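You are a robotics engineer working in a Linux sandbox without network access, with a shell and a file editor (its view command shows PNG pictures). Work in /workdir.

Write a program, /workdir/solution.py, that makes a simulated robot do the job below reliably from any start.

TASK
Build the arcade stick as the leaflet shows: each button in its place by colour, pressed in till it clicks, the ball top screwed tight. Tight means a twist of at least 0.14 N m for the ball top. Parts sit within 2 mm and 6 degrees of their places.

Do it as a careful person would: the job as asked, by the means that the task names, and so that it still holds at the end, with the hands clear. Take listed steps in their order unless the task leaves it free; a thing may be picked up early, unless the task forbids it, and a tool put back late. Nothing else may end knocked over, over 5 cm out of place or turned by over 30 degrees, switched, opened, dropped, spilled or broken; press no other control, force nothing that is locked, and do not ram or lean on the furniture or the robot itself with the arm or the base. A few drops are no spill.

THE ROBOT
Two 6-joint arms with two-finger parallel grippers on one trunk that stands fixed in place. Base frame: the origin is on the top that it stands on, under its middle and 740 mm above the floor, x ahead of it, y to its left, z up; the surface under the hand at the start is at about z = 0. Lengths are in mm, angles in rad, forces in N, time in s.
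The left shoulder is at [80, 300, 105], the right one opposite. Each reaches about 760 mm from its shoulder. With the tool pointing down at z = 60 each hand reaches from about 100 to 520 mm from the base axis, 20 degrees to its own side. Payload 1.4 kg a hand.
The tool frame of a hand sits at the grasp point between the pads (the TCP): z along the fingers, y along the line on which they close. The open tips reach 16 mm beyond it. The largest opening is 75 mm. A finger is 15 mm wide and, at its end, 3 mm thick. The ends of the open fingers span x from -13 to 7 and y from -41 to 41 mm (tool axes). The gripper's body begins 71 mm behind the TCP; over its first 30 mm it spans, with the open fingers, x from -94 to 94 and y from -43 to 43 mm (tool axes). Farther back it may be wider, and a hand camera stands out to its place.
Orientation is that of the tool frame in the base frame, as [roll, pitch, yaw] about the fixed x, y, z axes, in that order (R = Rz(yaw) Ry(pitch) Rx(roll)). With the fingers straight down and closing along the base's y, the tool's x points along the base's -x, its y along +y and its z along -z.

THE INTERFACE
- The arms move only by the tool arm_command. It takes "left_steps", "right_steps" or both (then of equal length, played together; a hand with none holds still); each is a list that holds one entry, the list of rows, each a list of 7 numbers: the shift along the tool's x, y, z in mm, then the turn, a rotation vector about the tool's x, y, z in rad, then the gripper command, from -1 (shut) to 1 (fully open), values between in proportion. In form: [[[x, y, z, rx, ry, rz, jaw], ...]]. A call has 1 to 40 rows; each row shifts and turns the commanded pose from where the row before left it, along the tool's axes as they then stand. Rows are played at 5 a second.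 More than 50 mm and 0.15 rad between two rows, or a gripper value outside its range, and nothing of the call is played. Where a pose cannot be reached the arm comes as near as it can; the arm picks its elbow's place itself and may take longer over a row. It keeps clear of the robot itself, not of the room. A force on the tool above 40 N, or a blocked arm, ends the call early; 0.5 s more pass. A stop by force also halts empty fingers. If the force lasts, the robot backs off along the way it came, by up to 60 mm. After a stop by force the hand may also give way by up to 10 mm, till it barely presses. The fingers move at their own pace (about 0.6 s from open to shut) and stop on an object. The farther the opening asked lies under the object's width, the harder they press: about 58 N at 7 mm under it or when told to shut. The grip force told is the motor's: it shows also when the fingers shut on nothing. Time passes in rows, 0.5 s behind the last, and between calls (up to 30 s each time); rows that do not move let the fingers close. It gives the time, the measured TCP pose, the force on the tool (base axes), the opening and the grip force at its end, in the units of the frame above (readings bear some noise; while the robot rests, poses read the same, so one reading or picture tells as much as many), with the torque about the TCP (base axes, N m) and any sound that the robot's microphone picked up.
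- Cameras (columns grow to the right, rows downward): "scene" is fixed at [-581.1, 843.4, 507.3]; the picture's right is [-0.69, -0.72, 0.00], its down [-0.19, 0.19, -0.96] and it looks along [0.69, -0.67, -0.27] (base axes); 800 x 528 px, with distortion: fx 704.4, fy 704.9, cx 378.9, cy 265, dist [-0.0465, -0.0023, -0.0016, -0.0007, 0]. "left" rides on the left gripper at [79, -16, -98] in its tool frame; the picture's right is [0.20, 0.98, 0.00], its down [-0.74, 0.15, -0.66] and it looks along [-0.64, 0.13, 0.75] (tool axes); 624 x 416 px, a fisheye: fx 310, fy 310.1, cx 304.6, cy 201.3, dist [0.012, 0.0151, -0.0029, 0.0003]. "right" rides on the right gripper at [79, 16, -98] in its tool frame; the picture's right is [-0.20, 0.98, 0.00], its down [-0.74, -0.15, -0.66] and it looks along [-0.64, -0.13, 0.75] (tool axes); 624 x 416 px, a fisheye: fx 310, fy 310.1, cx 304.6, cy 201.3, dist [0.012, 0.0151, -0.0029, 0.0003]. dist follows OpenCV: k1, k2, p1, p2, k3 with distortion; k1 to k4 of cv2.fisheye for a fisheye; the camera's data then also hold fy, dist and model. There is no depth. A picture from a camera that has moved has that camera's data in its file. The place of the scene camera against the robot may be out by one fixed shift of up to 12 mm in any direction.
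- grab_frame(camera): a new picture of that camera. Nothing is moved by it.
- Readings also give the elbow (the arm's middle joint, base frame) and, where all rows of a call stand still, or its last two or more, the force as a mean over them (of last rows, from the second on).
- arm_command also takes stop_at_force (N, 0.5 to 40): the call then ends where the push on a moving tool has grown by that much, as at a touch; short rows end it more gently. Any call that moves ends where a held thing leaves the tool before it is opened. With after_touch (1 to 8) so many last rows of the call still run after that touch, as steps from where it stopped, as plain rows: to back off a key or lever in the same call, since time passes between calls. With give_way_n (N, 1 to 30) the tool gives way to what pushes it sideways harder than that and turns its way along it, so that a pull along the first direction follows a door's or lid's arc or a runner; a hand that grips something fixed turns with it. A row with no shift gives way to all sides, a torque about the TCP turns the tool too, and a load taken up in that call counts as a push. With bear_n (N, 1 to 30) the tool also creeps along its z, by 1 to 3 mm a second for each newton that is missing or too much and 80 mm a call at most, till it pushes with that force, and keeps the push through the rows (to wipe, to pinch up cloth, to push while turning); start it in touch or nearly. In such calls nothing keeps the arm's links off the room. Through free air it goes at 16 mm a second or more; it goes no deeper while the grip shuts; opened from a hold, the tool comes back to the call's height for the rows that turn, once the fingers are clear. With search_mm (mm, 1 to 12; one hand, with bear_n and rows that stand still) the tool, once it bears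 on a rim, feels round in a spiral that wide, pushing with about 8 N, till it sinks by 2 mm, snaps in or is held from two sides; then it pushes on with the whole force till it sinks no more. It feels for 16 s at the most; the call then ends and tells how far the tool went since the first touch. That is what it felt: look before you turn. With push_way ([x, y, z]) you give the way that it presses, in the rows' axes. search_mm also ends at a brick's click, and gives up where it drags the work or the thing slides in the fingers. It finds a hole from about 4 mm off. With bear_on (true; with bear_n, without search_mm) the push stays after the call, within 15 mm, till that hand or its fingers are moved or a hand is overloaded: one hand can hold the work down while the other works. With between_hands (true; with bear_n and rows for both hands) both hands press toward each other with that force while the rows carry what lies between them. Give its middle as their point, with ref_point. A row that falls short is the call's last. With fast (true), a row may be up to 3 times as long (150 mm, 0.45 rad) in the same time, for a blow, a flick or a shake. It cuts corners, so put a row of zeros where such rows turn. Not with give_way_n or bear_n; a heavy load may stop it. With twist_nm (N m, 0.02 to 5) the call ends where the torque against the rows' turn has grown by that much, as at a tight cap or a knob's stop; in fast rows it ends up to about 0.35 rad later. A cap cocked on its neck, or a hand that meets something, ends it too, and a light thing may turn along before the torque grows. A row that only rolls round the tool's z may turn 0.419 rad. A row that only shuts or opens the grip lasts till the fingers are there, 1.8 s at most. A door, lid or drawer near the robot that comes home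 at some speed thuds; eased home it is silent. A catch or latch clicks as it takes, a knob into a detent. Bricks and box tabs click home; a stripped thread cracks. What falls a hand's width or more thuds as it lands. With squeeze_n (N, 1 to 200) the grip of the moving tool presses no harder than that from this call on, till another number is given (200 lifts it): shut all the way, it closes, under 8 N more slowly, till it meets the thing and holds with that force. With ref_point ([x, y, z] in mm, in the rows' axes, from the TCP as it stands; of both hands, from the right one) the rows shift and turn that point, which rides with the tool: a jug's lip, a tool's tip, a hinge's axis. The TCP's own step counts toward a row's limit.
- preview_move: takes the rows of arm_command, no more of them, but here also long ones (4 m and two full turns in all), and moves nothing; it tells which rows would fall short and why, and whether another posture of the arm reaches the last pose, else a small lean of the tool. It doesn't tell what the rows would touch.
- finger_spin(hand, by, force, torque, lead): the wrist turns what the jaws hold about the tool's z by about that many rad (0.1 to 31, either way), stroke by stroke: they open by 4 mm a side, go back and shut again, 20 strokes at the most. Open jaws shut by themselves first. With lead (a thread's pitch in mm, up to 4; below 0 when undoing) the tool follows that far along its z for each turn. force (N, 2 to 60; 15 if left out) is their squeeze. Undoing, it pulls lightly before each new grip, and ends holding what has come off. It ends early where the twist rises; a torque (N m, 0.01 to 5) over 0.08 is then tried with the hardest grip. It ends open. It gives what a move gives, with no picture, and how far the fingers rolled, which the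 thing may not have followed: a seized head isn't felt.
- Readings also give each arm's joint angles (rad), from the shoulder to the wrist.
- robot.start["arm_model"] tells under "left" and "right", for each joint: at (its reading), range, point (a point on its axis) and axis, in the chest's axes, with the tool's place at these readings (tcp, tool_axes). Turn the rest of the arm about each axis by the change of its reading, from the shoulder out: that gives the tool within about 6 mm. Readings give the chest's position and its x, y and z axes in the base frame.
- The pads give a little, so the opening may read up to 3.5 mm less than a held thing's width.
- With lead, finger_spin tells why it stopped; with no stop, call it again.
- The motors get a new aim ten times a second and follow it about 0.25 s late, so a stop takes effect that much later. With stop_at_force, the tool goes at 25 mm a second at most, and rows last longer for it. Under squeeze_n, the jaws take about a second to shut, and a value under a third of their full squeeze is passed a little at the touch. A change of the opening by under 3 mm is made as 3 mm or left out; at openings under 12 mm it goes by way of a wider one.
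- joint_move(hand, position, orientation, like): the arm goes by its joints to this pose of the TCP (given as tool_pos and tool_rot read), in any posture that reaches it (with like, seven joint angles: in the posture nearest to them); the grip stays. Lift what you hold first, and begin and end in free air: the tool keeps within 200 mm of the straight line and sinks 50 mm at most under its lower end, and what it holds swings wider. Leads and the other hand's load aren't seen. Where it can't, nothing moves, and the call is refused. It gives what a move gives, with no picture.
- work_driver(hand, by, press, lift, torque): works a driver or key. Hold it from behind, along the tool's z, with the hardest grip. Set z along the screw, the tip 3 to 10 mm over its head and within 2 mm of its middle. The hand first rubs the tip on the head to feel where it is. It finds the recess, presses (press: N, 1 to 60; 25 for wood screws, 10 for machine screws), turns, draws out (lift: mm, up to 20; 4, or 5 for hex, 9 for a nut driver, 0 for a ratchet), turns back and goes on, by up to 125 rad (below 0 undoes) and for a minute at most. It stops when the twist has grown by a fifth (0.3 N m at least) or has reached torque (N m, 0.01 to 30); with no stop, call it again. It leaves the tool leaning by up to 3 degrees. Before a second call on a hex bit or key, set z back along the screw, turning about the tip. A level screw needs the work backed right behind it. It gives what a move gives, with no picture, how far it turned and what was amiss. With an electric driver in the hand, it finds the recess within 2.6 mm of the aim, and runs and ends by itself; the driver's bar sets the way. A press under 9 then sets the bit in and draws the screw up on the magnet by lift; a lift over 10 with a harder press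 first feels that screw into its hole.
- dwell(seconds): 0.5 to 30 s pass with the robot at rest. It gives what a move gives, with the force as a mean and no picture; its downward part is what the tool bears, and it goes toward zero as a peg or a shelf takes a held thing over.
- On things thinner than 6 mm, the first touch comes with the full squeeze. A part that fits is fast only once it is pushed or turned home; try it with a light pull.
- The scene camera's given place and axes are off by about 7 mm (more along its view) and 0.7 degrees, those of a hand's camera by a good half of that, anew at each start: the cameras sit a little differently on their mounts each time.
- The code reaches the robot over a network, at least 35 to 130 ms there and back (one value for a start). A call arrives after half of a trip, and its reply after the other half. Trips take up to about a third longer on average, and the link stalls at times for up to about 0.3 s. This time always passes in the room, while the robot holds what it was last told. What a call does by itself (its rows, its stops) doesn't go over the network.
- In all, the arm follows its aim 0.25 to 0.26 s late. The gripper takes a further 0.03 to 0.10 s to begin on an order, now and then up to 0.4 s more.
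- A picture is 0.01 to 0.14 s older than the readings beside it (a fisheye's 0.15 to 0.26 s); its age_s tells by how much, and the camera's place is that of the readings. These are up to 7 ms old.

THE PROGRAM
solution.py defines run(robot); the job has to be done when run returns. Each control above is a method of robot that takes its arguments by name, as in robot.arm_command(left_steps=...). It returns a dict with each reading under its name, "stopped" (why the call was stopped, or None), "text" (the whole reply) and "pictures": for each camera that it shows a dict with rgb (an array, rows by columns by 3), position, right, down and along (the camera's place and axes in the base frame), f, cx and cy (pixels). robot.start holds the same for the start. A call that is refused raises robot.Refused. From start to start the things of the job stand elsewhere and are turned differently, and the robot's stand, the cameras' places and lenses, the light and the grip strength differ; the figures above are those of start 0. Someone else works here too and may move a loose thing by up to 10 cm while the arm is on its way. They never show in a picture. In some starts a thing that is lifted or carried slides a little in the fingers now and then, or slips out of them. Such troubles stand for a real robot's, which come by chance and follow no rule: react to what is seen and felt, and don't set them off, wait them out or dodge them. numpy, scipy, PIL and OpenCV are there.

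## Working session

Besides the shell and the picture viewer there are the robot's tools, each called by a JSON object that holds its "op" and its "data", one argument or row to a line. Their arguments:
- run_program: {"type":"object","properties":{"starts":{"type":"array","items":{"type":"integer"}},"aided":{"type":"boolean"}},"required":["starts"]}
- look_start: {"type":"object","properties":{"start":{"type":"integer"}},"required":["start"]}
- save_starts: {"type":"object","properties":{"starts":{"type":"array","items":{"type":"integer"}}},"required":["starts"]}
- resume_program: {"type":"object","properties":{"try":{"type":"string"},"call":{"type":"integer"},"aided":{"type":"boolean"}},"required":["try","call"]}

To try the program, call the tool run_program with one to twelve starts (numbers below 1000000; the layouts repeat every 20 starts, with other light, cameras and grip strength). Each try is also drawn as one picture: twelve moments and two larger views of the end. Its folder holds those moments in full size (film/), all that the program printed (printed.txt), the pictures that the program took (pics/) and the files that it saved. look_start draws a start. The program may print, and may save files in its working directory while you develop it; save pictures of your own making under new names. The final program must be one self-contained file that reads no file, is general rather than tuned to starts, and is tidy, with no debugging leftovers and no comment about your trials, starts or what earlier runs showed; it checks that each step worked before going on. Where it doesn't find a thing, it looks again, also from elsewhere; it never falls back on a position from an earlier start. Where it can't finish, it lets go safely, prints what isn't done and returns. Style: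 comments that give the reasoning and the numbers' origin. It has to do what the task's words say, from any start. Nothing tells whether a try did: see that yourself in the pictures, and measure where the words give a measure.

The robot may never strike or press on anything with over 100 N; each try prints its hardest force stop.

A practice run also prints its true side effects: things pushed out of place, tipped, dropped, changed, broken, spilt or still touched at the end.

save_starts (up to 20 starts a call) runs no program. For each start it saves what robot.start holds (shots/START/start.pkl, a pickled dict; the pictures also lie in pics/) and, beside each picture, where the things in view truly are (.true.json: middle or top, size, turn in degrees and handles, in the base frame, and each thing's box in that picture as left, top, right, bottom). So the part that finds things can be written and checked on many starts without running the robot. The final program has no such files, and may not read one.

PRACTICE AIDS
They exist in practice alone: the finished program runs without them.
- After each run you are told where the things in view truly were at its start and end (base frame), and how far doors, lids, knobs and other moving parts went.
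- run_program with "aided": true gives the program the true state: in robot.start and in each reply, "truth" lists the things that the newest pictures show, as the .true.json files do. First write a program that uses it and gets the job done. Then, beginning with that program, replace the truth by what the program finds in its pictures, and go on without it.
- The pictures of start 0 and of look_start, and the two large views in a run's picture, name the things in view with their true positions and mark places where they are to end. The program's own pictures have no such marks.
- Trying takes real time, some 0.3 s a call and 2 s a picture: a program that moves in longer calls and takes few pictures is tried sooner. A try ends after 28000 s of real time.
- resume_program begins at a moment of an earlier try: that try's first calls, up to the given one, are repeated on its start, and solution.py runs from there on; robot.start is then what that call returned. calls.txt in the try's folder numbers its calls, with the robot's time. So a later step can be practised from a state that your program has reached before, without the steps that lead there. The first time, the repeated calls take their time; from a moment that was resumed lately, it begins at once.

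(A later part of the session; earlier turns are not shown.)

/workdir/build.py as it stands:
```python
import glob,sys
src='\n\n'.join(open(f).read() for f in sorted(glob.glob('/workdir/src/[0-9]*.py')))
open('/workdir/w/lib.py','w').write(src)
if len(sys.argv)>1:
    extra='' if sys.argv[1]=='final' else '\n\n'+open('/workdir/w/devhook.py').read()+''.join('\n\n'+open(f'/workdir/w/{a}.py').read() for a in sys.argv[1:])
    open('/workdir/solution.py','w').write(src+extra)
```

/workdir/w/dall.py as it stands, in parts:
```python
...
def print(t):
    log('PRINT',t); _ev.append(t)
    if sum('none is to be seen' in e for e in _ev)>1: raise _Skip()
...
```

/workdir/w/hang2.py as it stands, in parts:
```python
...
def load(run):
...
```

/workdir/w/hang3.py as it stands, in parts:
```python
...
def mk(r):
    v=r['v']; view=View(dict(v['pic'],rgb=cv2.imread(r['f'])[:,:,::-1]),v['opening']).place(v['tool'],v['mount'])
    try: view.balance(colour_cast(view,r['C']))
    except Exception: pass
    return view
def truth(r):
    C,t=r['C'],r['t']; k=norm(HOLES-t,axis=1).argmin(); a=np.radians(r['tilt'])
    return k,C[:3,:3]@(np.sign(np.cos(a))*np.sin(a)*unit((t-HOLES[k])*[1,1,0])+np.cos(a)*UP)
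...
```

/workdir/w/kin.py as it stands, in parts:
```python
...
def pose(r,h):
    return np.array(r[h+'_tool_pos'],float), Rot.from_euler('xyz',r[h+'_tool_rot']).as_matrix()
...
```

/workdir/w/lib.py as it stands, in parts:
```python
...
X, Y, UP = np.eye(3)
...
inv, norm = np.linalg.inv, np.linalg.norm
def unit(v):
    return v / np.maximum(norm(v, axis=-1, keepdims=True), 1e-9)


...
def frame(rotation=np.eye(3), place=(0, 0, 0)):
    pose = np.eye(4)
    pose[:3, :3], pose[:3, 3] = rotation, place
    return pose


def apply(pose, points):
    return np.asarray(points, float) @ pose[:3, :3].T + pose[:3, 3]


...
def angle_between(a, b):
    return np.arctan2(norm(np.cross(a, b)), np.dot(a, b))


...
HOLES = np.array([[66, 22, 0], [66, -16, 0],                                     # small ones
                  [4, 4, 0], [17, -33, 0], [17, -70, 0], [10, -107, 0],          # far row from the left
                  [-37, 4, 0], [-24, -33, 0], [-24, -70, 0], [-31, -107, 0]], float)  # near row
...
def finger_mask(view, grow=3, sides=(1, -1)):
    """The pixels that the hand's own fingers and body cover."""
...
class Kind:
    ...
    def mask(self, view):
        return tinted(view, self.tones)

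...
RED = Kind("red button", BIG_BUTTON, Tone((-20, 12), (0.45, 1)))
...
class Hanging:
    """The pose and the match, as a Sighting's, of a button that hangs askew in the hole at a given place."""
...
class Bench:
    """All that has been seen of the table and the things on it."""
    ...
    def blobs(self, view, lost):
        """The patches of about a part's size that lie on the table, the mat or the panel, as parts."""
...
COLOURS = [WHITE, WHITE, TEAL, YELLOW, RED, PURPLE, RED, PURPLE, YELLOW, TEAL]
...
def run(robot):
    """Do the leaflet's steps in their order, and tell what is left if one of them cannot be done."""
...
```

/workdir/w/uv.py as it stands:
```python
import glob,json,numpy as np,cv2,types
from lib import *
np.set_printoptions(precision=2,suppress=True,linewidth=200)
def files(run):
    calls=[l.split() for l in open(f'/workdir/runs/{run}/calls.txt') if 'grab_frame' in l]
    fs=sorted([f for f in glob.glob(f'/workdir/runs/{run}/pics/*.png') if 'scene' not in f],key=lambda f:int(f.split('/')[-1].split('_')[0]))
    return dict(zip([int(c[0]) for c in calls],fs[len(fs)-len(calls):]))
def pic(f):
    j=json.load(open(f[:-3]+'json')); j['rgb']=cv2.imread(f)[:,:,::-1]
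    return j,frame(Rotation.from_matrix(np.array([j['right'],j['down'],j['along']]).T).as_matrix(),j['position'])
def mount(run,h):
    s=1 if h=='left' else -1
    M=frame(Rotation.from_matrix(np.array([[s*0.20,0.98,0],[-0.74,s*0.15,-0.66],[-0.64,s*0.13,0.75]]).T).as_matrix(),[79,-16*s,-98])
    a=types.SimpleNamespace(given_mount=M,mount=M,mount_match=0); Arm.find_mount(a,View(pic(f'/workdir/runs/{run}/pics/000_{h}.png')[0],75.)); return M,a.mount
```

{"op": "run_program", "data": {
  "starts": [401,405,410,415],
  "aided": true
}}

```text
start 401: the program ran to its end; ended at 1474 s after 879 calls; force stops 0; side effects: none; picture: runs/043_start401/film.png
truly, at the start (base frame, mm): shaft sleeve middle [386.0, 276.0, 17.0], turned -178.0 degrees; dust washer middle [245.0, 206.0, 12.0], turned -90.0 degrees; teal button middle [430.0, 176.0, 20.0], turned -90.0 degrees; yellow button middle [390.0, -298.0, 20.0], turned 45.0 degrees; red button middle [276.0, 310.0, 19.0], turned 74.0 degrees; purple button middle [305.0, -204.0, 20.0], turned -90.0 degrees; red button middle [483.0, -193.0, 20.0], turned -102.0 degrees; purple button middle [484.0, 312.0, 19.0], turned -74.0 degrees; yellow button middle [289.0, -273.0, 20.0], turned -135.0 degrees; teal button middle [363.0, 185.0, 20.0], turned 14.0 degrees; small white button middle [403.0, 240.0, 20.0], turned -20.0 degrees; small white button middle [530.0, -286.0, 16.0], turned 120.0 degrees; ball top middle [370.0, -204.0, 21.0], turned -90.0 degrees; microfibre cloth middle [335.0, 462.0, 15.0], its own corners [[419.0, 430.0, 9.0], [357.0, 485.0, 1.0], [215.0, 510.0, 1.0], [357.0, 359.0, 1.0]], 26% lying open; arcade stick case middle [350.0, -14.0, 48.0], turned -90.0 degrees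; arcade kit mat middle [350.0, -14.0, 7.0], turned -90.0 degrees
truly, at the end (base frame, mm): shaft sleeve middle [386.0, 276.0, 17.0], turned -178.0 degrees; dust washer middle [245.0, 206.0, 12.0], turned -90.0 degrees; teal button middle [319.0, -121.0, 48.0], turned -135.0 degrees; yellow button middle [367.0, -47.0, 48.0], turned -161.0 degrees; red button middle [313.0, -10.0, 48.0], turned -29.0 degrees; purple button middle [360.0, -121.0, 48.0], turned 158.0 degrees; red button middle [367.0, -84.0, 48.0], turned -158.0 degrees; purple button middle [326.0, -47.0, 48.0], turned -133.0 degrees; yellow button middle [326.0, -84.0, 48.0], turned 75.0 degrees; teal button middle [354.0, -10.0, 48.0], turned -76.0 degrees; small white button middle [416.0, -30.0, 48.0], turned -110.0 degrees; small white button middle [416.0, 8.0, 48.0], turned 105.0 degrees; ball top middle [370.0, -204.0, 21.0], turned -90.0 degrees; microfibre cloth middle [335.0, 462.0, 15.0], its own corners [[419.0, 430.0, 9.0], [357.0, 485.0, 1.0], [215.0, 510.0, 1.0], [357.0, 359.0, 1.0]], 26% lying open; arcade stick case middle [350.0, -14.0, 48.0], turned -90.0 degrees; arcade kit mat middle [350.0, -14.0, 7.0], turned -90.0 degrees
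white button: it is not seen in its place; trying again
white button: a line leaves the left arm's reach; trying again
teal button: a line leaves the left arm's reach; trying again
yellow button: it is not seen in its place; trying again
red button: a line leaves the right arm's reach; trying again
purple button: it is not seen in its place; trying again
red button: it is not seen in its place; trying again
purple button: it is not seen in its place; trying again
purple button: it is not seen in its place; trying again
yellow button: it is not seen in its place; trying again
yellow button: it is not seen in its place; trying again
teal button: it is not seen in its place; trying again
The arcade stick is built.

start 405: the program ran to its end; ended at 1993 s after 1144 calls; force stops 0; side effects: none; picture: runs/043_start405/film.png
truly, at the start (base frame, mm): shaft sleeve middle [232.0, 248.0, 17.0], turned 60.0 degrees; dust washer middle [245.0, 306.0, 12.0], turned -90.0 degrees; teal button middle [430.0, 276.0, 20.0], turned -90.0 degrees; yellow button middle [401.0, -232.0, 20.0], turned 174.0 degrees; red button middle [335.0, 354.0, 20.0], turned -63.0 degrees; purple button middle [305.0, -104.0, 20.0], turned -90.0 degrees; red button middle [435.0, -104.0, 20.0], turned -90.0 degrees; purple button middle [483.0, 367.0, 20.0], turned 64.0 degrees; yellow button middle [277.0, -201.0, 20.0], turned 87.0 degrees; teal button middle [350.0, 287.0, 20.0], turned -30.0 degrees; small white button middle [405.0, 387.0, 20.0], turned -95.0 degrees; small white button middle [523.0, -219.0, 16.0], turned 6.0 degrees; ball top middle [370.0, -104.0, 21.0], turned -90.0 degrees; arcade stick case middle [350.0, 86.0, 48.0], turned -90.0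 degrees; arcade stick leaflet middle [624.0, 179.0, 133.0], turned -89.0 degrees; arcade kit mat middle [350.0, 86.0, 7.0], turned -90.0 degrees
truly, at the end (base frame, mm): shaft sleeve middle [232.0, 247.0, 17.0], turned 59.0 degrees; dust washer middle [245.0, 305.0, 12.0], turned -90.0 degrees; teal button middle [354.0, 88.0, 48.0], turned -47.0 degrees; yellow button middle [366.0, 51.0, 48.0], turned -159.0 degrees; red button middle [366.0, 14.0, 48.0], turned 176.0 degrees; purple button middle [325.0, 51.0, 48.0], turned -105.0 degrees; red button middle [313.0, 88.0, 48.0], turned 0.0 degrees; purple button middle [359.0, -23.0, 48.0], turned 36.0 degrees; yellow button middle [325.0, 14.0, 48.0], turned 11.0 degrees; teal button middle [318.0, -23.0, 48.0], turned -163.0 degrees; small white button middle [415.0, 68.0, 48.0], turned 45.0 degrees; small white button middle [416.0, 106.0, 48.0], turned -106.0 degrees; ball top middle [369.0, -105.0, 21.0], turned -90.0 degrees; microfibre cloth middle [335.0, 562.0, 15.0], its own corners [[419.0, 530.0, 9.0], [357.0, 585.0, 1.0], [215.0, 610.0, 1.0], [357.0, 459.0, 1.0]], 26% lying open; arcade stick case middle [349.0, 84.0, 48.0], turned -90.0 degrees; arcade stick leaflet middle [624.0, 179.0, 133.0], turned -89.0 degrees
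white button: it is not seen in its place; trying again
white button: the panel is not to be seen; trying again
white button: it is not seen in its place; trying again
white button: it is not seen in its place; trying again
teal button: it is not seen in its place; trying again
red button: a line leaves the left arm's reach; trying again
purple button: it is not seen in its place; trying again
purple button: it is never where it was last seen; trying again
red button: a line leaves the right arm's reach; trying again
purple button: it is not seen in its place; trying again
yellow button: it is not seen in its place; trying again
teal button: it is not seen in its place; trying again
teal button: it does not go into its place; trying again
The arcade stick is built.

start 410: the program ran to its end; ended at 1283 s after 682 calls; force stops 0; side effects: none; picture: runs/043_start410/film.png
truly, at the start (base frame, mm): shaft sleeve middle [196.0, 152.0, 6.0], turned 86.0 degrees; dust washer middle [245.0, 206.0, 12.0], turned -90.0 degrees; teal button middle [465.0, 166.0, 20.0], turned 50.0 degrees; yellow button middle [373.0, -312.0, 20.0], turned -143.0 degrees; red button middle [283.0, 290.0, 20.0], turned 87.0 degrees; purple button middle [305.0, -204.0, 20.0], turned -90.0 degrees; red button middle [496.0, -233.0, 19.0], turned 144.0 degrees; purple button middle [504.0, 247.0, 18.0], turned -21.0 degrees; yellow button middle [241.0, -320.0, 20.0], turned -107.0 degrees; teal button middle [385.0, 175.0, 20.0], turned 84.0 degrees; small white button middle [385.0, 266.0, 20.0], turned 168.0 degrees; small white button middle [456.0, -364.0, 13.0], turned -85.0 degrees; ball top middle [370.0, -204.0, 21.0], turned -90.0 degrees; microfibre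 cloth middle [335.0, 462.0, 15.0], its own corners [[419.0, 430.0, 9.0], [357.0, 485.0, 1.0], [215.0, 510.0, 1.0], [357.0, 359.0, 1.0]], 26% lying open; arcade stick case middle [350.0, -14.0, 48.0], turned -90.0 degrees; arcade kit mat middle [350.0, -14.0, 7.0], turned -90.0 degrees
truly, at the end (base frame, mm): shaft sleeve middle [196.0, 152.0, 6.0], turned 86.0 degrees; dust washer middle [245.0, 206.0, 12.0], turned -90.0 degrees; teal button middle [354.0, -10.0, 48.0], turned 66.0 degrees; yellow button middle [367.0, -47.0, 48.0], turned -69.0 degrees; red button middle [313.0, -10.0, 48.0], turned -2.0 degrees; purple button middle [326.0, -47.0, 48.0], turned -135.0 degrees; red button middle [367.0, -84.0, 48.0], turned 179.0 degrees; purple button middle [360.0, -121.0, 48.0], turned -141.0 degrees; yellow button middle [326.0, -84.0, 48.0], turned -45.0 degrees; teal button middle [319.0, -121.0, 48.0], turned -3.0 degrees; small white button middle [416.0, 8.0, 48.0], turned 158.0 degrees; small white button middle [416.0, -30.0, 48.0], turned -46.0 degrees; ball top middle [370.0, -204.0, 21.0], turned -90.0 degrees; microfibre cloth middle [335.0, 462.0, 15.0], its own corners [[419.0, 430.0, 9.0], [357.0, 485.0, 1.0], [215.0, 510.0, 1.0], [357.0, 359.0, 1.0]], 26% lying open; arcade stick case middle [350.0, -14.0, 48.0], turned -90.0 degrees
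white button: it is not seen in its place; trying again
white button: it is not seen in its place; trying again
teal button: a line leaves the left arm's reach; trying again
yellow button: a line leaves the right arm's reach; trying again
purple button: a line leaves the left arm's reach; trying again
red button: a line leaves the left arm's reach; trying again
purple button: it is not seen in its place; trying again
yellow button: it is not seen in its place; trying again
teal button: it is not seen in its place; trying again
The arcade stick is built.

start 415: the program ran to its end; ended at 1980 s after 892 calls; force stops 0; side effects: none; picture: runs/043_start415/film.png
truly, at the start (base frame, mm): shaft sleeve middle [274.0, 277.0, 17.0], turned 73.0 degrees; dust washer middle [195.0, 306.0, 12.0], turned -90.0 degrees; teal button middle [380.0, 276.0, 20.0], turned -90.0 degrees; yellow button middle [335.0, -170.0, 20.0], turned -128.0 degrees; red button middle [185.0, 359.0, 20.0], turned -29.0 degrees; purple button middle [171.0, -41.0, 20.0], turned -86.0 degrees; red button middle [408.0, -106.0, 20.0], turned 0.0 degrees; purple button middle [410.0, 380.0, 20.0], turned -26.0 degrees; yellow button middle [234.0, -202.0, 20.0], turned -173.0 degrees; teal button middle [315.0, 276.0, 20.0], turned -90.0 degrees; small white button middle [320.0, 341.0, 20.0], turned -90.0 degrees; small white button middle [350.0, -229.0, 20.0], turned -169.0 degrees; ball top middle [320.0, -104.0, 21.0], turned -90.0 degrees; arcade stick case middle [300.0, 86.0, 48.0], turned -90.0 degrees; arcade kit mat middle [300.0, 86.0, 7.0], turned -90.0 degrees; microfibre cloth middle [285.0, 562.0, 15.0], its own corners [[369.0, 530.0, 9.0], [307.0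, 585.0, 1.0], [165.0, 610.0, 1.0], [307.0, 459.0, 1.0]], 26% lying open
truly, at the end (base frame, mm): shaft sleeve middle [274.0, 277.0, 17.0], turned 73.0 degrees; dust washer middle [195.0, 306.0, 12.0], turned -90.0 degrees; teal button middle [269.0, -20.0, 48.0], turned -134.0 degrees; yellow button middle [276.0, 17.0, 48.0], turned -83.0 degrees; red button middle [317.0, 17.0, 48.0], turned -11.0 degrees; purple button middle [276.0, 54.0, 48.0], turned -134.0 degrees; red button middle [263.0, 91.0, 48.0], turned -142.0 degrees; purple button middle [310.0, -20.0, 48.0], turned -56.0 degrees; yellow button middle [317.0, 54.0, 48.0], turned -130.0 degrees; teal button middle [304.0, 91.0, 48.0], turned -71.0 degrees; small white button middle [366.0, 109.0, 48.0], turned -135.0 degrees; small white button middle [366.0, 71.0, 48.0], turned -106.0 degrees; ball top middle [320.0, -104.0, 21.0], turned -90.0 degrees; microfibre cloth middle [285.0, 562.0, 15.0], its own corners [[369.0, 530.0, 9.0], [307.0, 585.0, 1.0], [165.0, 610.0, 1.0], [307.0, 459.0, 1.0]], 26% lying open; arcade stick case middle [300.0, 87.0, 48.0], turned -90.0 degrees; arcade kit mat middle [300.0, 86.0, 7.0], turned -90.0 degrees
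white button: it is not seen in its place; trying again
white button: a line leaves the right arm's reach; trying again
teal button: it is not seen in its place; trying again
yellow button: it is not seen in its place; trying again
red button: it is not seen in its place; trying again
red button: the hand rests on something; trying again
red button: the hand rests on something; trying again
red button: the hand rests on something; trying again
red button: the hand rests on something; trying again
red button: the hand rests on something; trying again
red button: the hand rests on something; trying again
red button: the hand rests on something; trying again
red button: the hand rests on something; trying again
red button: the hand rests on something; trying again
red button: the left arm stopped: out of reach; trying again
purple button: it is not seen in its place; trying again
red button: a line leaves the right arm's reach; trying again
yellow button: it is not seen in its place; trying again
teal button: it is not seen in its place; trying again
The arcade stick is built.
```

```bash
cd /workdir; f=runs/043_start415/dev.txt; n=$(grep -n "rests on" $f | head -1 | cut -d: -f1); sed -n "$((n-32)),$((n+22))p" $f | cut -c1-190
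```

```text
[296 801s]  travel R [397.0, -113.0, 68.0] pitch 0.20 roll 0.00 j6 -0.0 slack 0.57
[298 806s]  meas red b v298 d151 True 1.64 [402.0, -114.0, 21.0] tilt 1/0 err [-0.2, -1.7, 0.9]
[302 811s]  meas red b v302 d128 True 1.50 [402.0, -113.0, 21.0] tilt 0/0 err [-0.5, -1.4, 0.8]
[305 819s]  grip 31.2 moved [0.9, -0.2, -0.1] 0.89 [-1.2, -0.2, 17.9] [-0.2, -0.0, -0.98] F [-0.4, 0.5, -1.2]
[305 819s]  travel R [310.0, 7.0, 100.0] pitch 0.20 roll -0.00 j6 -0.1 slack 0.43
[307 827s]   loc 0.72 foot [-1.0, -0.5, 8.9] slid [-0.0, -0.0, 0.1] tilt 1/1 err [-0.1, 0.1, 1.1] Fz 1.1
[309 832s]   loc 0.84 foot [0.5, -0.5, 9.3] slid [0.0, -0.1, 0.0] tilt 1/1 err [-0.4, 0.1, 0.5] Fz 0.2
[311 838s]   loc 0.85 foot [0.1, -0.2, 4.4] slid [0.0, -0.1, -0.0] tilt 0/1 err [0.2, -0.2, 1.6] Fz 0.3
[312 839s]   loc 0.85 foot [0.1, -0.1, 3.3] slid [0.0, -0.1, -0.1] tilt 0/1 err [0.2, -0.1, 0.4] Fz 0.3
[316 855s]  COCKED
[316 855s]  travel R [308.0, 7.0, 95.0] pitch 0.30 roll 0.00 j6 -0.1 slack 0.60
[318 860s]  SEEN False ([1.0, -3.0, 9.0], 23)
[318 860s]  travel R [311.0, 4.0, 94.0] pitch 0.30 roll 0.00 j6 0.4 slack 0.57
[320 865s]  SEEN False ([1.0, -3.0, 9.0], 23)
[320 865s]  in_place False [ 18. -73.   9.]
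[320 865s]   recover
[333 885s]  travel R [306.0, 10.0, 95.0] pitch 0.30 roll 0.00 j6 -0.7 slack 0.53
[335 890s]  SEEN False ([1.0, -3.0, 9.0], 23)
[335 891s]  travel R [315.0, 4.0, 94.0] pitch 0.30 roll 0.00 j6 0.9 slack 0.44
[337 896s]  SEEN False ([1.0, -3.0, 9.0], 23)
[337 896s]  in_place False [ 18. -73.   9.]
[337 898s]  meas red b v323 d309 True 0.37 [311.0, 9.0, 64.0] tilt 19/23 err [1.8, 0.4, -0.8]
[338 904s]  travel L [307.0, 14.0, 138.0] pitch 0.30 roll 0.00 j6 0.2 slack 0.42
[340 909s]  meas red b v340 d172 False 0.65 [311.0, 12.0, 72.0] tilt 56/23 err [-4.3, 0.5, 7.2]
[340 909s]  travel L [184.0, 352.0, 68.0] pitch 0.20 roll 0.00 j6 0.9 slack 0.40
[342 915s]  meas red b v342 d162 True 1.34 [185.0, 360.0, 20.0] tilt 5/0 err [2.9, 1.9, -0.2]
[342 915s]  travel L [184.0, 356.0, 68.0] pitch 0.20 roll 0.00 j6 0.9 slack 0.41
[344 918s]  meas red b v344 d161 True 1.42 [185.0, 359.0, 20.0] tilt 7/0 err [2.2, 1.3, 0.1]
[348 922s]  meas red b v348 d136 True 1.54 [185.0, 358.0, 21.0] tilt 1/0 err [0.8, 1.4, 0.7]
[351 926s]  grip 32.0 moved [0.6, 0.0, 0.2] 0.92 [0.4, 0.0, 16.4] [-0.2, 0.0, -0.98] F [-0.1, -0.8, -0.7]
[351 926s]   insert
[351 926s]  travel L [310.0, 14.0, 99.0] pitch 0.20 roll 0.00 j6 0.2 slack 0.43
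[352 934s] TROUBLE in insert the hand rests on something
[352 934s]   recover
[352 934s]   set_down
[352 958s]  travel L [388.0, 459.0, 64.0] pitch 0.20 roll 0.00 j6 0.2 slack 0.59
[357 1005s]  travel L [310.0, 19.0, 95.0] pitch 0.30 roll 0.00 j6 -0.4 slack 0.55
[359 1010s]  SEEN False ([1.0, -3.0, 9.0], 23)
[359 1010s]  travel L [305.0, 13.0, 95.0] pitch 0.30 roll 0.00 j6 0.7 slack 0.53
[361 1014s]  SEEN False ([1.0, -3.0, 9.0], 23)
[361 1014s]  in_place False [ 18. -73.   9.]
[361 1014s]  meas red b v357 d158 True 1.50 [390.0, 461.0, 17.0] tilt 4/0 err [1.2, 2.5, 0.9]
[361 1014s]  travel L [387.0, 459.0, 65.0] pitch 0.20 roll 0.00 j6 0.2 slack 0.58
[363 1020s]  meas red b v363 d164 True 1.35 [392.0, 461.0, 16.0] tilt 2/0 err [2.8, 1.8, -0.2]
[367 1024s]  meas red b v367 d135 True 1.67 [389.0, 460.0, 17.0] tilt 0/0 err [-0.5, 2.3, 1.0]
[370 1028s]  grip 32.0 moved [0.6, 0.1, 0.0] 0.95 [2.5, 0.1, 15.6] [-0.2, 0.0, -0.98] F [0.1, 0.2, -1.4]
[370 1028s]   insert
[370 1028s]  travel L [313.0, 12.0, 99.0] pitch 0.20 roll 0.00 j6 -0.9 slack 0.33
[371 1036s] TROUBLE in insert the hand rests on something
[371 1036s]   recover
[371 1036s]   set_down
[371 1063s]  travel L [389.0, 460.0, 64.0] pitch 0.20 roll 0.00 j6 0.2 slack 0.58
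[376 1118s]  travel L [307.0, 10.0, 96.0] pitch 0.20 roll 0.00 j6 1.2 slack 0.32
[378 1124s]  SEEN False ([2.0, -3.0, 9.0], 22)
[378 1124s]  travel L [317.0, 16.0, 96.0] pitch 0.20 roll 0.00 j6 -1.4 slack 0.24
```

```bash
cd /workdir; for s in 401 405 410 415; do grep -A2 COCKED runs/043_start$s/dev.txt | grep SEEN | awk '{printf "%s:%s ", $2, $NF}'; echo; done
```

```text
187s]:23) 759s]:16) 1037s]:26) 1193s]:24) 1352s]:16) 1835s]:17) 2275s]:20) 
180s]:28) 781s]:27) 1176s]:30) 1310s]:0) 1600s]:24) 2238s]:20) 2502s]:25) 2960s]:26) 
188s]:32) 474s]:54) 991s]:0) 1402s]:20) 1613s]:21) 1773s]:14) 
191s]:15) 524s]:16) 704s]:23) 860s]:23) 2728s]:16) 3297s]:0) 3379s]:17) 3580s]:14) 
```

```bash
cd /workdir/w; python3 uz.py 043_start415 200 80 420 300 2 318 340 359 2>&1 | tail -3; cat uz.py | head -12
```

```text
"""uz.py RUN x0 y0 x1 y1 zoom calls..."""
import sys
from uv import *
d=files(sys.argv[1]); x0,y0,x1,y1=map(int,sys.argv[2:6]); z=float(sys.argv[6]); ims=[]
for c in map(int,sys.argv[7:]):
    im=cv2.imread(d[c]); im=np.uint8(255*(im/255.)**0.7)[y0:y1,x0:x1]; im=cv2.resize(im,None,fx=z,fy=z,interpolation=cv2.INTER_CUBIC); cv2.putText(im,str(c),(3,14),0,.5,(0,0,255),2); ims.append(im)
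n=min(len(ims),int(1300/ims[0].shape[1]))
while len(ims)%n: ims.append(0*ims[0])
cv2.imwrite('o2.png',np.vstack([np.hstack(ims[i:i+n]) for i in range(0,len(ims),n)]))
```

View /workdir/w/o2.png

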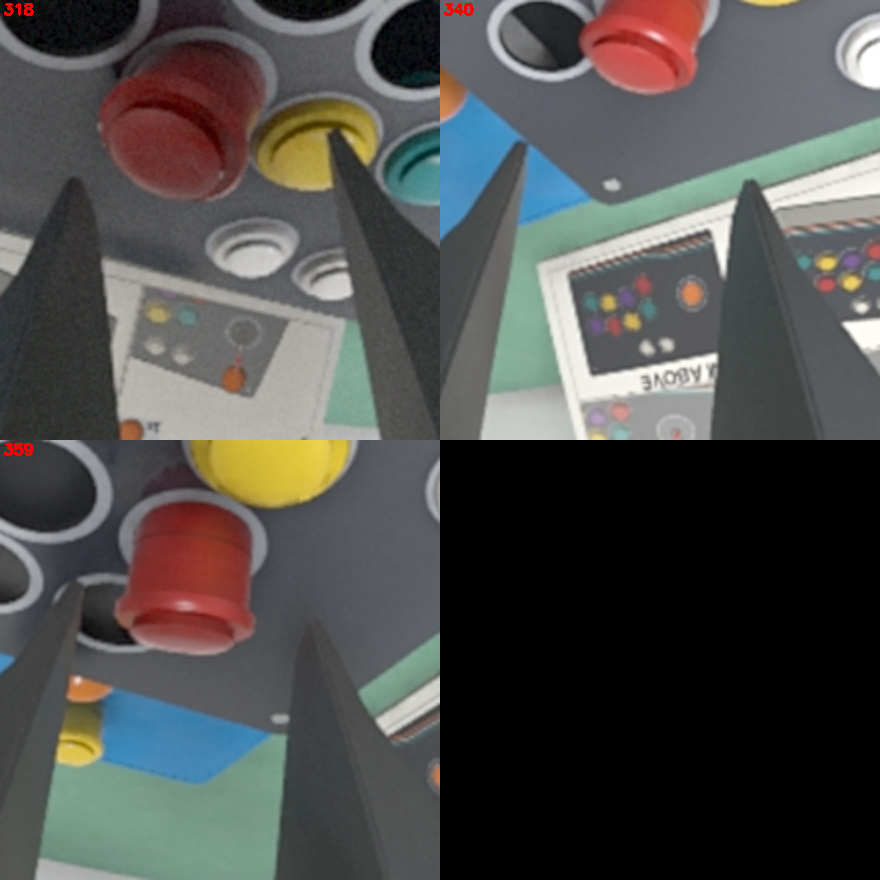

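```bash
cd /workdir/w; python3 ../build.py; cat > t_.py <<'E'
from hang2 import *
from hang3 import mk,truth
R=load('/workdir/runs/043_start415')
for r in R:
    if 'red' not in r['kind']: continue
    view=mk(r); kind=RED; C,t=r['C'],r['t']; k,ax=truth(r)
    B=Bench(); B.case.pose=B.mat=C; B.case.filled=set(range(4)); B.upset={kind}; B.leaflet=C@frame(place=[170,0,-56]); B.table=(np.array([300,0]),np.array([600,700]))
    P=[p for p in B.blobs(view,kind) if p.kind is kind and norm(p.place-apply(C,t))<25]
    H=Hanging(view,kind.shape,kind.mask(view),finger_mask(view),apply(C,HOLES[k]),Hanging.AXES)
    print(r['n'],r['tilt'],len(P),P and norm(np.cross(apply(C,HOLES[k])+9.5*UP-P[0].place,unit(P[0].eye-P[0].place))),H.match,np.degrees(angle_between(H.pose[:3,2],ax)),unit(view.pose[:3,3]-apply(C,t))@ax)
E
OMP_NUM_THREADS=1 python3 t_.py; grep -n "meas red" ../runs/043_start415/dev.txt | awk '$11+0>50' | cut -c1-150
```

```text
323 23 1 5.07879280043701 1.5073408727010293 62.22903794188338 0.9443028865017741
340 23 1 2.9180111730454796 1.8524571826294465 6.903301241886825 0.5302774344321398
601 55 1 2.8429229110114087 1.8000341919307044 10.500442307170267 0.5431031621667267
643 55 1 4.351006373649799 1.7776842695841224 9.212390398401741 0.787643416340864
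646 55 0 [] 1.2682028216854087 170.80410915055924 0.9374756170237897
649 55 0 [] 1.6389257678507767 2.6459795953757355 0.950849775364599
651 55 0 [] 1.4399310535073118 6.934598709060034 0.9407751416083256
655 55 0 [] 0.73428587025731 65.42302865456215 0.8606279711626857
160:[295 798s]  meas red b v12 d387 True 1.46 [185.0, 356.0, 20.0] tilt 7/0 err [0.8, -0.9, 0.1]
187:[342 915s]  meas red b v342 d162 True 1.34 [185.0, 360.0, 20.0] tilt 5/0 err [2.9, 1.9, -0.2]
189:[344 918s]  meas red b v344 d161 True 1.42 [185.0, 359.0, 20.0] tilt 7/0 err [2.2, 1.3, 0.1]
190:[348 922s]  meas red b v348 d136 True 1.54 [185.0, 358.0, 21.0] tilt 1/0 err [0.8, 1.4, 0.7]
203:[361 1014s]  meas red b v357 d158 True 1.50 [390.0, 461.0, 17.0] tilt 4/0 err [1.2, 2.5, 0.9]
205:[363 1020s]  meas red b v363 d164 True 1.35 [392.0, 461.0, 16.0] tilt 2/0 err [2.8, 1.8, -0.2]
206:[367 1024s]  meas red b v367 d135 True 1.67 [389.0, 460.0, 17.0] tilt 0/0 err [-0.5, 2.3, 1.0]
219:[380 1133s]  meas red b v376 d159 True 1.33 [393.0, 461.0, 16.0] tilt 3/0 err [2.9, 2.2, 0.0]
221:[382 1144s]  meas red b v382 d159 True 1.63 [391.0, 458.0, 17.0] tilt 1/0 err [0.0, 0.8, 1.2]
223:[384 1148s]  meas red b v384 d163 True 1.67 [391.0, 458.0, 17.0] tilt 1/0 err [0.0, 1.0, 1.1]
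224:[388 1152s]  meas red b v388 d137 True 1.58 [390.0, 458.0, 17.0] tilt 0/0 err [-0.3, 1.3, 0.8]
237:[402 1266s]  meas red b v397 d160 True 1.51 [392.0, 462.0, 17.0] tilt 6/0 err [0.7, 2.2, 0.7]
239:[405 1274s]  meas red b v405 d163 True 1.65 [392.0, 460.0, 16.0] tilt 2/0 err [-0.1, 0.8, 0.4]
240:[409 1278s]  meas red b v409 d138 True 1.56 [391.0, 460.0, 17.0] tilt 0/0 err [-1.0, 1.1, 1.3]
253:[424 1419s]  meas red b v420 d165 True 1.45 [396.0, 463.0, 16.0] tilt 19/0 err [3.5, 2.3, -0.0]
255:[426 1427s]  meas red b v426 d170 True 1.53 [394.0, 461.0, 16.0] tilt 4/0 err [1.6, 0.5, -0.2]
257:[428 1431s]  meas red b v428 d167 True 1.74 [394.0, 460.0, 16.0] tilt 1/0 err [1.0, 0.6, 0.3]
258:[432 1436s]  meas red b v432 d142 True 1.63 [393.0, 461.0, 16.0] tilt 1/0 err [1.8, 1.3, -0.0]
271:[446 1590s]  meas red b v441 d170 True 1.62 [393.0, 458.0, 16.0] tilt 4/0 err [-1.2, -0.9, -0.4]
273:[449 1601s]  meas red b v449 d169 True 1.63 [394.0, 457.0, 16.0] tilt 5/0 err [-0.0, -1.6, 0.1]
274:[453 1607s]  meas red b v453 d142 True 1.70 [393.0, 458.0, 16.0] tilt 4/0 err [-1.0, -0.9, -0.0]
287:[467 1737s]  meas red b v462 d168 True 1.82 [390.0, 460.0, 17.0] tilt 1/0 err [-2.2, 0.0, 1.0]
289:[470 1747s]  meas red b v470 d172 True 1.37 [394.0, 459.0, 17.0] tilt 17/0 err [2.5, 1.0, 1.3]
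291:[472 1753s]  meas red b v472 d170 True 1.66 [390.0, 459.0, 16.0] tilt 5/0 err [-0.5, -1.1, -0.2]
293:[474 1758s]  meas red b v474 d170 True 1.10 [393.0, 458.0, 16.0] tilt 0/0 err [1.9, -0.7, 0.2]
294:[478 1764s]  meas red b v478 d141 True 1.59 [391.0, 458.0, 15.0] tilt 2/0 err [0.6, -0.9, -0.9]
307:[493 2035s]  meas red b v488 d170 True 1.57 [390.0, 467.0, 16.0] tilt 4/0 err [1.9, 2.5, -0.1]
309:[496 2055s]  meas red b v496 d171 True 1.55 [392.0, 464.0, 16.0] tilt 4/0 err [0.6, -1.8, -0.3]
311:[498 2061s]  meas red b v498 d171 True 1.53 [392.0, 463.0, 16.0] tilt 3/0 err [0.7, -1.8, -0.2]
312:[502 2067s]  meas red b v502 d139 True 1.83 [390.0, 465.0, 16.0] tilt 0/0 err [-1.1, -2.2, 0.1]
325:[516 2216s]  meas red b v511 d170 True 1.46 [392.0, 457.0, 16.0] tilt 1/0 err [0.1, -0.7, -0.1]
327:[519 2231s]  meas red b v519 d172 True 1.54 [392.0, 456.0, 16.0] tilt 3/0 err [1.1, -0.9, -0.3]
328:[523 2238s]  meas red b v523 d140 True 1.72 [392.0, 456.0, 16.0] tilt 0/0 err [0.5, -1.5, -0.3]
350:[546 2548s]  meas red b v541 d168 True 1.79 [390.0, 460.0, 17.0] tilt 0/0 err [1.0, 1.4, 0.7]
352:[549 2561s]  meas red b v549 d164 True 1.55 [392.0, 460.0, 17.0] tilt 6/0 err [0.9, 0.8, 0.5]
353:[553 2569s]  meas red b v553 d137 True 1.62 [391.0, 460.0, 17.0] tilt 0/0 err [-0.3, 0.8, 0.9]
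```

```bash
cd /workdir; f=runs/043_start405/dev.txt; n=$(grep -n "never where" $f | head -1 | cut -d: -f1); sed -n "$((n-23)),$((n+26))p" $f | cut -c1-150; grep -n -B8 -A3 "panel is not" $f | cut -c1-150
```

```text
[620 1644s]  SEEN False ([-3.0, -1.0, 9.0], 24)
[620 1644s]  in_place False [   7. -108.    9.]
[620 1647s]  meas purpl v606 d318 True 1.45 [357.0, -26.0, 68.0] tilt 27/24 err [2.9, 0.9, 3.3]
[621 1653s]  travel R [351.0, -28.0, 142.0] pitch 0.30 roll 0.00 j6 -0.4 slack 0.31
[623 1661s]  meas purpl v623 d188 True 1.35 [361.0, -25.0, 64.0] tilt 20/24 err [1.2, -1.2, -1.3]
[623 1661s]  travel R [354.0, -32.0, 109.0] pitch 0.54 roll 0.00 j6 0.1 slack 0.85
[625 1670s]  meas purpl v625 d158 True 0.45 [360.0, -25.0, 64.0] tilt 168/24 err [-0.9, -1.2, -1.0]
[625 1670s]  travel R [351.0, -28.0, 110.0] pitch 0.47 roll -0.04 j6 -0.2 slack 0.72
[627 1679s]  meas purpl v627 d156 True 1.40 [359.0, -25.0, 65.0] tilt 120/24 err [-1.3, -1.0, 0.3]
[627 1680s]  travel R [351.0, -31.0, 112.0] pitch 0.48 roll -0.02 j6 0.1 slack 0.76
[629 1688s]  meas purpl v629 d160 True 0.49 [359.0, -25.0, 64.0] tilt 176/24 err [-0.9, -0.5, -1.5]
[629 1689s]  travel R [348.0, -27.0, 110.0] pitch 0.53 roll -0.13 j6 0.0 slack 0.84
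[631 1696s]  meas purpl v631 d159 True 0.53 [361.0, -24.0, 63.0] tilt 174/24 err [1.1, -1.6, -2.2]
[631 1696s]  travel R [353.0, -28.0, 109.0] pitch 0.46 roll -0.06 j6 0.1 slack 0.74
[633 1703s]  meas purpl v633 d155 True 0.48 [359.0, -26.0, 65.0] tilt 174/24 err [-1.5, -1.2, -0.2]
[633 1704s]  travel R [348.0, -27.0, 111.0] pitch 0.45 roll -0.13 j6 0.0 slack 0.72
[635 1710s]  meas purpl v635 d166 True 1.21 [363.0, -19.0, 63.0] tilt 2/24 err [5.6, 0.5, -2.1]
[636 1715s]  travel L [361.0, -13.0, 110.0] pitch -0.25 roll -0.10 j6 1.7 slack 0.34
[638 1723s]  meas purpl v638 d163 True 1.06 [359.0, -26.0, 67.0] tilt 5/24 err [-2.2, -0.4, 2.0]
[639 1728s]  travel R [348.0, -27.0, 112.0] pitch 0.60 roll -0.03 j6 -0.5 slack 0.81
[641 1732s]  meas purpl v641 d155 True 1.23 [358.0, -26.0, 65.0] tilt 29/24 err [-1.5, -1.6, 0.4]
[641 1733s]  travel R [346.0, -19.0, 111.0] pitch 0.54 roll -0.20 j6 -0.5 slack 0.59
[643 1738s]  meas purpl v643 d157 True 0.46 [359.0, -26.0, 66.0] tilt 97/24 err [-0.8, -2.0, 1.2]
[643 1738s] TROUBLE in fetch it is never where it was last seen
[643 1738s]   recover
[656 1765s]  travel R [356.0, -30.0, 94.0] pitch 0.30 roll 0.00 j6 0.1 slack 0.55
[658 1775s]  SEEN False ([-3.0, -1.0, 9.0], 24)
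[658 1775s]  travel R [355.0, -26.0, 94.0] pitch 0.30 roll 0.00 j6 -0.4 slack 0.50
[660 1783s]  SEEN False ([-3.0, -1.0, 9.0], 24)
[660 1783s]  in_place False [   7. -108.    9.]
[660 1783s]  meas purpl v648 d316 True 1.41 [360.0, -26.0, 65.0] tilt 31/24 err [-1.9, 0.7, 0.1]
[660 1784s]  travel R [351.0, -31.0, 110.0] pitch 0.72 roll 0.01 j6 -0.2 slack 1.09
[662 1793s]  meas purpl v662 d151 True 1.44 [359.0, -26.0, 65.0] tilt 21/24 err [-1.1, -1.6, -0.0]
[662 1793s]  travel R [350.0, -31.0, 110.0] pitch 0.76 roll 0.01 j6 -0.2 slack 1.05
[664 1800s]  meas purpl v664 d150 True 1.30 [359.0, -26.0, 65.0] tilt 20/24 err [-1.5, -1.4, 0.2]
[668 1811s]  meas purpl v668 d138 True 1.29 [359.0, -26.0, 65.0] tilt 25/24 err [-1.7, -1.8, -0.0]
[671 1821s]  grip 31.6 moved [1.8, -0.6, 0.1] 0.62 [0.7, -0.6, 17.7] [-0.41, 0.0, -0.91] F [0.2, 0.1, -0.9]
[671 1821s]   insert
[671 1821s]  travel R [360.0, -31.0, 99.0] pitch 0.43 roll 0.00 j6 0.6 slack 0.63
[673 1833s]   loc 0.58 foot [1.1, -2.1, 11.6] slid [-0.1, -0.2, 0.4] tilt 1/8 err [2.4, 0.4, -0.3] Fz -0.6
[675 1839s]   loc 0.54 foot [-1.1, -0.2, 5.4] slid [-0.2, -0.2, 0.3] tilt 0/7 err [2.1, -0.4, -0.5] Fz 0.7
[677 1846s]   loc 0.55 foot [0.5, -0.6, 4.4] slid [-0.2, -0.2, 0.2] tilt 0/7 err [2.4, -0.1, -0.4] Fz 0.1
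[681 1865s]  travel R [359.0, -32.0, 94.0] pitch 0.30 roll 0.00 j6 0.6 slack 0.49
[683 1874s]  SEEN True ([0.0, 0.0, -7.0], 0)
[683 1874s]  in_place True [  10. -107.   -7.]
[683 1874s]  travel R [359.0, -31.0, 86.0] pitch 0.30 roll 0.00 j6 0.6 slack 0.52
[686 1889s]    > arm_command {} [359.0, -27.0, 81.1] F [-0.7, -1.0, 16.9] M [-0.06, 0.06, 0.02] w 0.0 39.8 ['heard: snap'] 
[687 1894s]  pressed
[687 1894s] ===== red button 6 t 1234.8
[687 1894s]  meas red b v625 d222 True 1.35 [435.0, -108.0, 20.0] tilt 1/0 err [-3.3, -0.9, 0.0]
38-[115 258s]  grip 25.8 moved [0.9, -0.0, -0.0] 0.61 [1.7, -0.0, 16.8] [-0.48, -0.0, -0.88] F [0.6, 0.9, -1.5]
39-[115 258s]   insert
40-[115 258s]  travel R [415.0, 101.0, 99.0] pitch 0.50 roll -0.00 j6 -0.0 slack 0.22
41-[117 271s]   loc 0.36 foot [2.1, 1.7, 26.4] slid [-0.0, -0.0, 0.8] tilt 2/1 err [-0.4, -0.6, 0.6] Fz 13.6
42-[119 280s]   loc 0.20 foot [28.9, 4.8, 12.0] slid [-0.0, -0.0, -0.7] tilt 6/39 err [6.8, 0.8, -4.0] Fz 9.6
43-[121 288s]   loc 0.20 foot [17.8, 4.0, 11.7] slid [-0.0, -0.1, -0.6] tilt 3/42 err [7.0, 1.1, -5.2] Fz 10.7
44-[123 295s]   loc 0.24 foot [17.4, 3.4, 12.2] slid [-0.0, -0.1, -0.7] tilt 4/42 err [7.2, 1.0, -4.7] Fz 12.1
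45-[125 304s]   loc 0.23 foot [16.0, 2.6, 13.4] slid [0.0, -0.1, -0.6] tilt 3/41 err [7.9, 1.1, -4.5] Fz 12.4
46:[127 314s] TROUBLE in locate the panel is not to be seen
47-[127 314s]   recover
48-[127 314s]   set_down
49-[127 346s]  travel R [148.0, 4.0, 64.0] pitch 0.50 roll 0.00 j6 0.1 slack 0.89
```

```bash
cd /workdir; sed -n 14,37p runs/043_start405/dev.txt | cut -c1-130; cd w; cat > hang4.py <<'E'
"""Hanging on the views of the in-place check"""
import re
from hang2 import *
from hang3 import mk,truth
def load2(run):
    D=pickle.load(open(run+'/dev.pkl','rb')); V=D['views']
    fs=sorted([f for f in glob.glob(run+'/pics/*.png') if 'scene' not in f],key=lambda f:int(f.split('/')[-1].split('_')[0]))[-len(V):]
    F={v['n']:(v,f) for v,f in zip(V,fs)}; out=[]; C=[r['case'] for r in D['rec'] if r['what']=='measure'][-1]; seen={}
    for l in open(run+'/dev.txt'):
        m=re.match(r'\[(\d+) .*SEEN (\w+) \((\[.*\]), (\d+)\)',l)
        if m and int(m[1]) in F:
            v,f=F[int(m[1])]; k=v['tag'][1]; d=np.array(eval(m[3])); key=(k,m[2]); seen[key]=seen.get(key,0)+1
            if seen[key]<=(1 if m[2]=='True' else 3): out.append(dict(run=run[-3:],n=int(m[1]),kind=COLOURS[k].name,tilt=int(m[4]),t=HOLES[k]+d,k=k,C=C,v=v,f=f))
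    return out
def one2(r):
    view=mk(r); kind=COLOURS[r['k']]; C,t=r['C'],r['t']; k,ax=truth(r)
    H=Hanging(view,kind.shape,kind.mask(view),finger_mask(view),apply(C,HOLES[r['k']]),Hanging.AXES)
    s=unit(view.pose[:3,3]-apply(C,t))
    return dict(r,v=None,up=s[2],end=s@ax,m=H.match,e=norm(H.pose[:3,3]-apply(C,t)),a=np.degrees(angle_between(H.pose[:3,2],ax)),z=H.pose[2,3]-56)
if __name__=='__main__':
    R=sum(Pool(4).map(load2,sorted(glob.glob('/workdir/runs/043_*'))),[]); R=Pool(4).map(one2,R); pickle.dump(R,open('/tmp/hang4.pkl','wb'))
    P=[r for r in R if 5<r['t'][2]<12]; N=[r for r in R if not 5<r['t'][2]<12]
    print('pos',len(P),np.percentile([r['m'] for r in P],[0,10,50,90]).round(2),'good',sum(r['a']<15 and r['e']<5 for r in P),'up',np.percentile([r['up'] for r in P],[0,50,100]).round(2))
    print('neg',len(N),sorted((round(r['m'],2),round(r['z'])) for r in N)[-14:])
    for r in P:
        if r['m']<1.25 or r['a']>15: print(r['run'],r['n'],r['kind'][:4],r['tilt'],'end %.2f m %.2f e %.1f a %.0f'%(r['end'],r['m'],r['e'],r['a']))
E
OMP_NUM_THREADS=1 python3 hang4.py
```

```text
[70 149s]  meas white v70 d140 True 1.21 [409.0, 385.0, 20.0] tilt 0/0 err [-1.4, 0.6, 0.4]
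[73 154s]  grip 25.8 moved [0.7, -0.1, 0.0] 0.76 [-2.0, -0.1, 16.3] [-0.2, -0.0, -0.98] F [-1.1, -0.2, -1.8]
[73 154s]  travel L [415.0, 108.0, 99.0] pitch 0.20 roll -0.00 j6 -0.1 slack 0.35
[75 160s]   loc 0.52 foot [-2.0, 1.7, 9.6] slid [0.0, -0.1, 0.5] tilt 1/0 err [-0.9, 0.1, 0.7] Fz 0.9
[77 165s]   loc 0.47 foot [-0.1, 0.2, 7.5] slid [0.0, -0.0, 0.5] tilt 0/0 err [-1.0, -0.3, 1.6] Fz 0.4
[78 166s]   loc 0.44 foot [-0.1, 0.2, 7.4] slid [0.0, -0.0, 0.5] tilt 0/0 err [-1.1, -0.3, 1.6] Fz 0.4
[82 177s]  COCKED
[82 177s]  travel L [413.0, 109.0, 95.0] pitch 0.30 roll 0.00 j6 -0.1 slack 0.53
[84 180s]  SEEN False ([-4.0, -1.0, 9.0], 28)
[84 180s]  travel L [412.0, 106.0, 94.0] pitch 0.30 roll 0.00 j6 0.5 slack 0.48
[86 186s]  SEEN False ([-4.0, -1.0, 9.0], 28)
[86 186s]  in_place False [62. 21.  9.]
[86 186s]   recover
[91 201s]  meas white v91 d305 True 0.97 [414.0, 105.0, 66.0] tilt 21/28 err [0.8, -0.6, 1.4]
[99 221s]  travel L [416.0, 113.0, 95.0] pitch 0.30 roll 0.00 j6 -0.6 slack 0.47
[101 227s]  SEEN False ([-4.0, -1.0, 9.0], 28)
[101 227s]  travel L [414.0, 103.0, 95.0] pitch 0.20 roll 0.00 j6 1.0 slack 0.26
[103 235s]  SEEN False ([-4.0, -1.0, 9.0], 28)
[103 235s]  in_place False [62. 21.  9.]
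[104 238s]  travel R [518.0, -224.0, 63.0] pitch 0.50 roll 0.00 j6 0.1 slack 0.88
[106 244s]  meas white v106 d156 True 1.70 [523.0, -223.0, 17.0] tilt 0/0 err [-1.4, -0.5, 0.6]
[106 244s]  travel R [517.0, -224.0, 63.0] pitch 0.50 roll 0.00 j6 0.1 slack 0.88
[108 248s]  meas white v108 d155 True 1.67 [523.0, -223.0, 17.0] tilt 0/0 err [-1.5, -0.4, 0.6]
[112 253s]  meas white v112 d138 False 1.12 [523.0, -223.0, 17.0] tilt 0/0 err [-1.5, -0.4, 0.6]
pos 81 [0.9 1.2 1.6 1.7] good 77 up [0.6 0.7 0.8]
neg 59 [(np.float64(1.02), 9), (np.float64(1.02), 10), (np.float64(1.02), 10), (np.float64(1.02), 13), (np.float64(1.04), 9), (np.float64(1.05), 9), (np.float64(1.06), 12), (np.float64(1.06), 13), (np.float64(1.07), 10), (np.float64(1.09), 9), (np.float64(1.12), 8), (np.float64(1.12), 9), (np.float64(1.12), 14), (np.float64(1.13), 7)]
401 104 whit 23 end 0.80 m 1.17 e 1.5 a 3
405 280 whit 27 end 0.92 m 1.21 e 1.3 a 9
405 468 teal 30 end 0.78 m 1.15 e 2.5 a 0
405 767 purp 20 end 0.79 m 1.21 e 0.3 a 7
405 968 teal 26 end 0.86 m 1.48 e 2.0 a 158
405 985 teal 26 end 0.70 m 1.20 e 1.7 a 29
410 585 yell 21 end 0.89 m 1.08 e 3.8 a 147
410 634 teal 14 end 0.48 m 1.06 e 1.0 a 2
410 651 teal 14 end 0.49 m 1.21 e 1.2 a 2
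415 99 whit 15 end 0.67 m 0.90 e 2.0 a 6
415 267 yell 23 end 0.88 m 1.75 e 5.0 a 160
```

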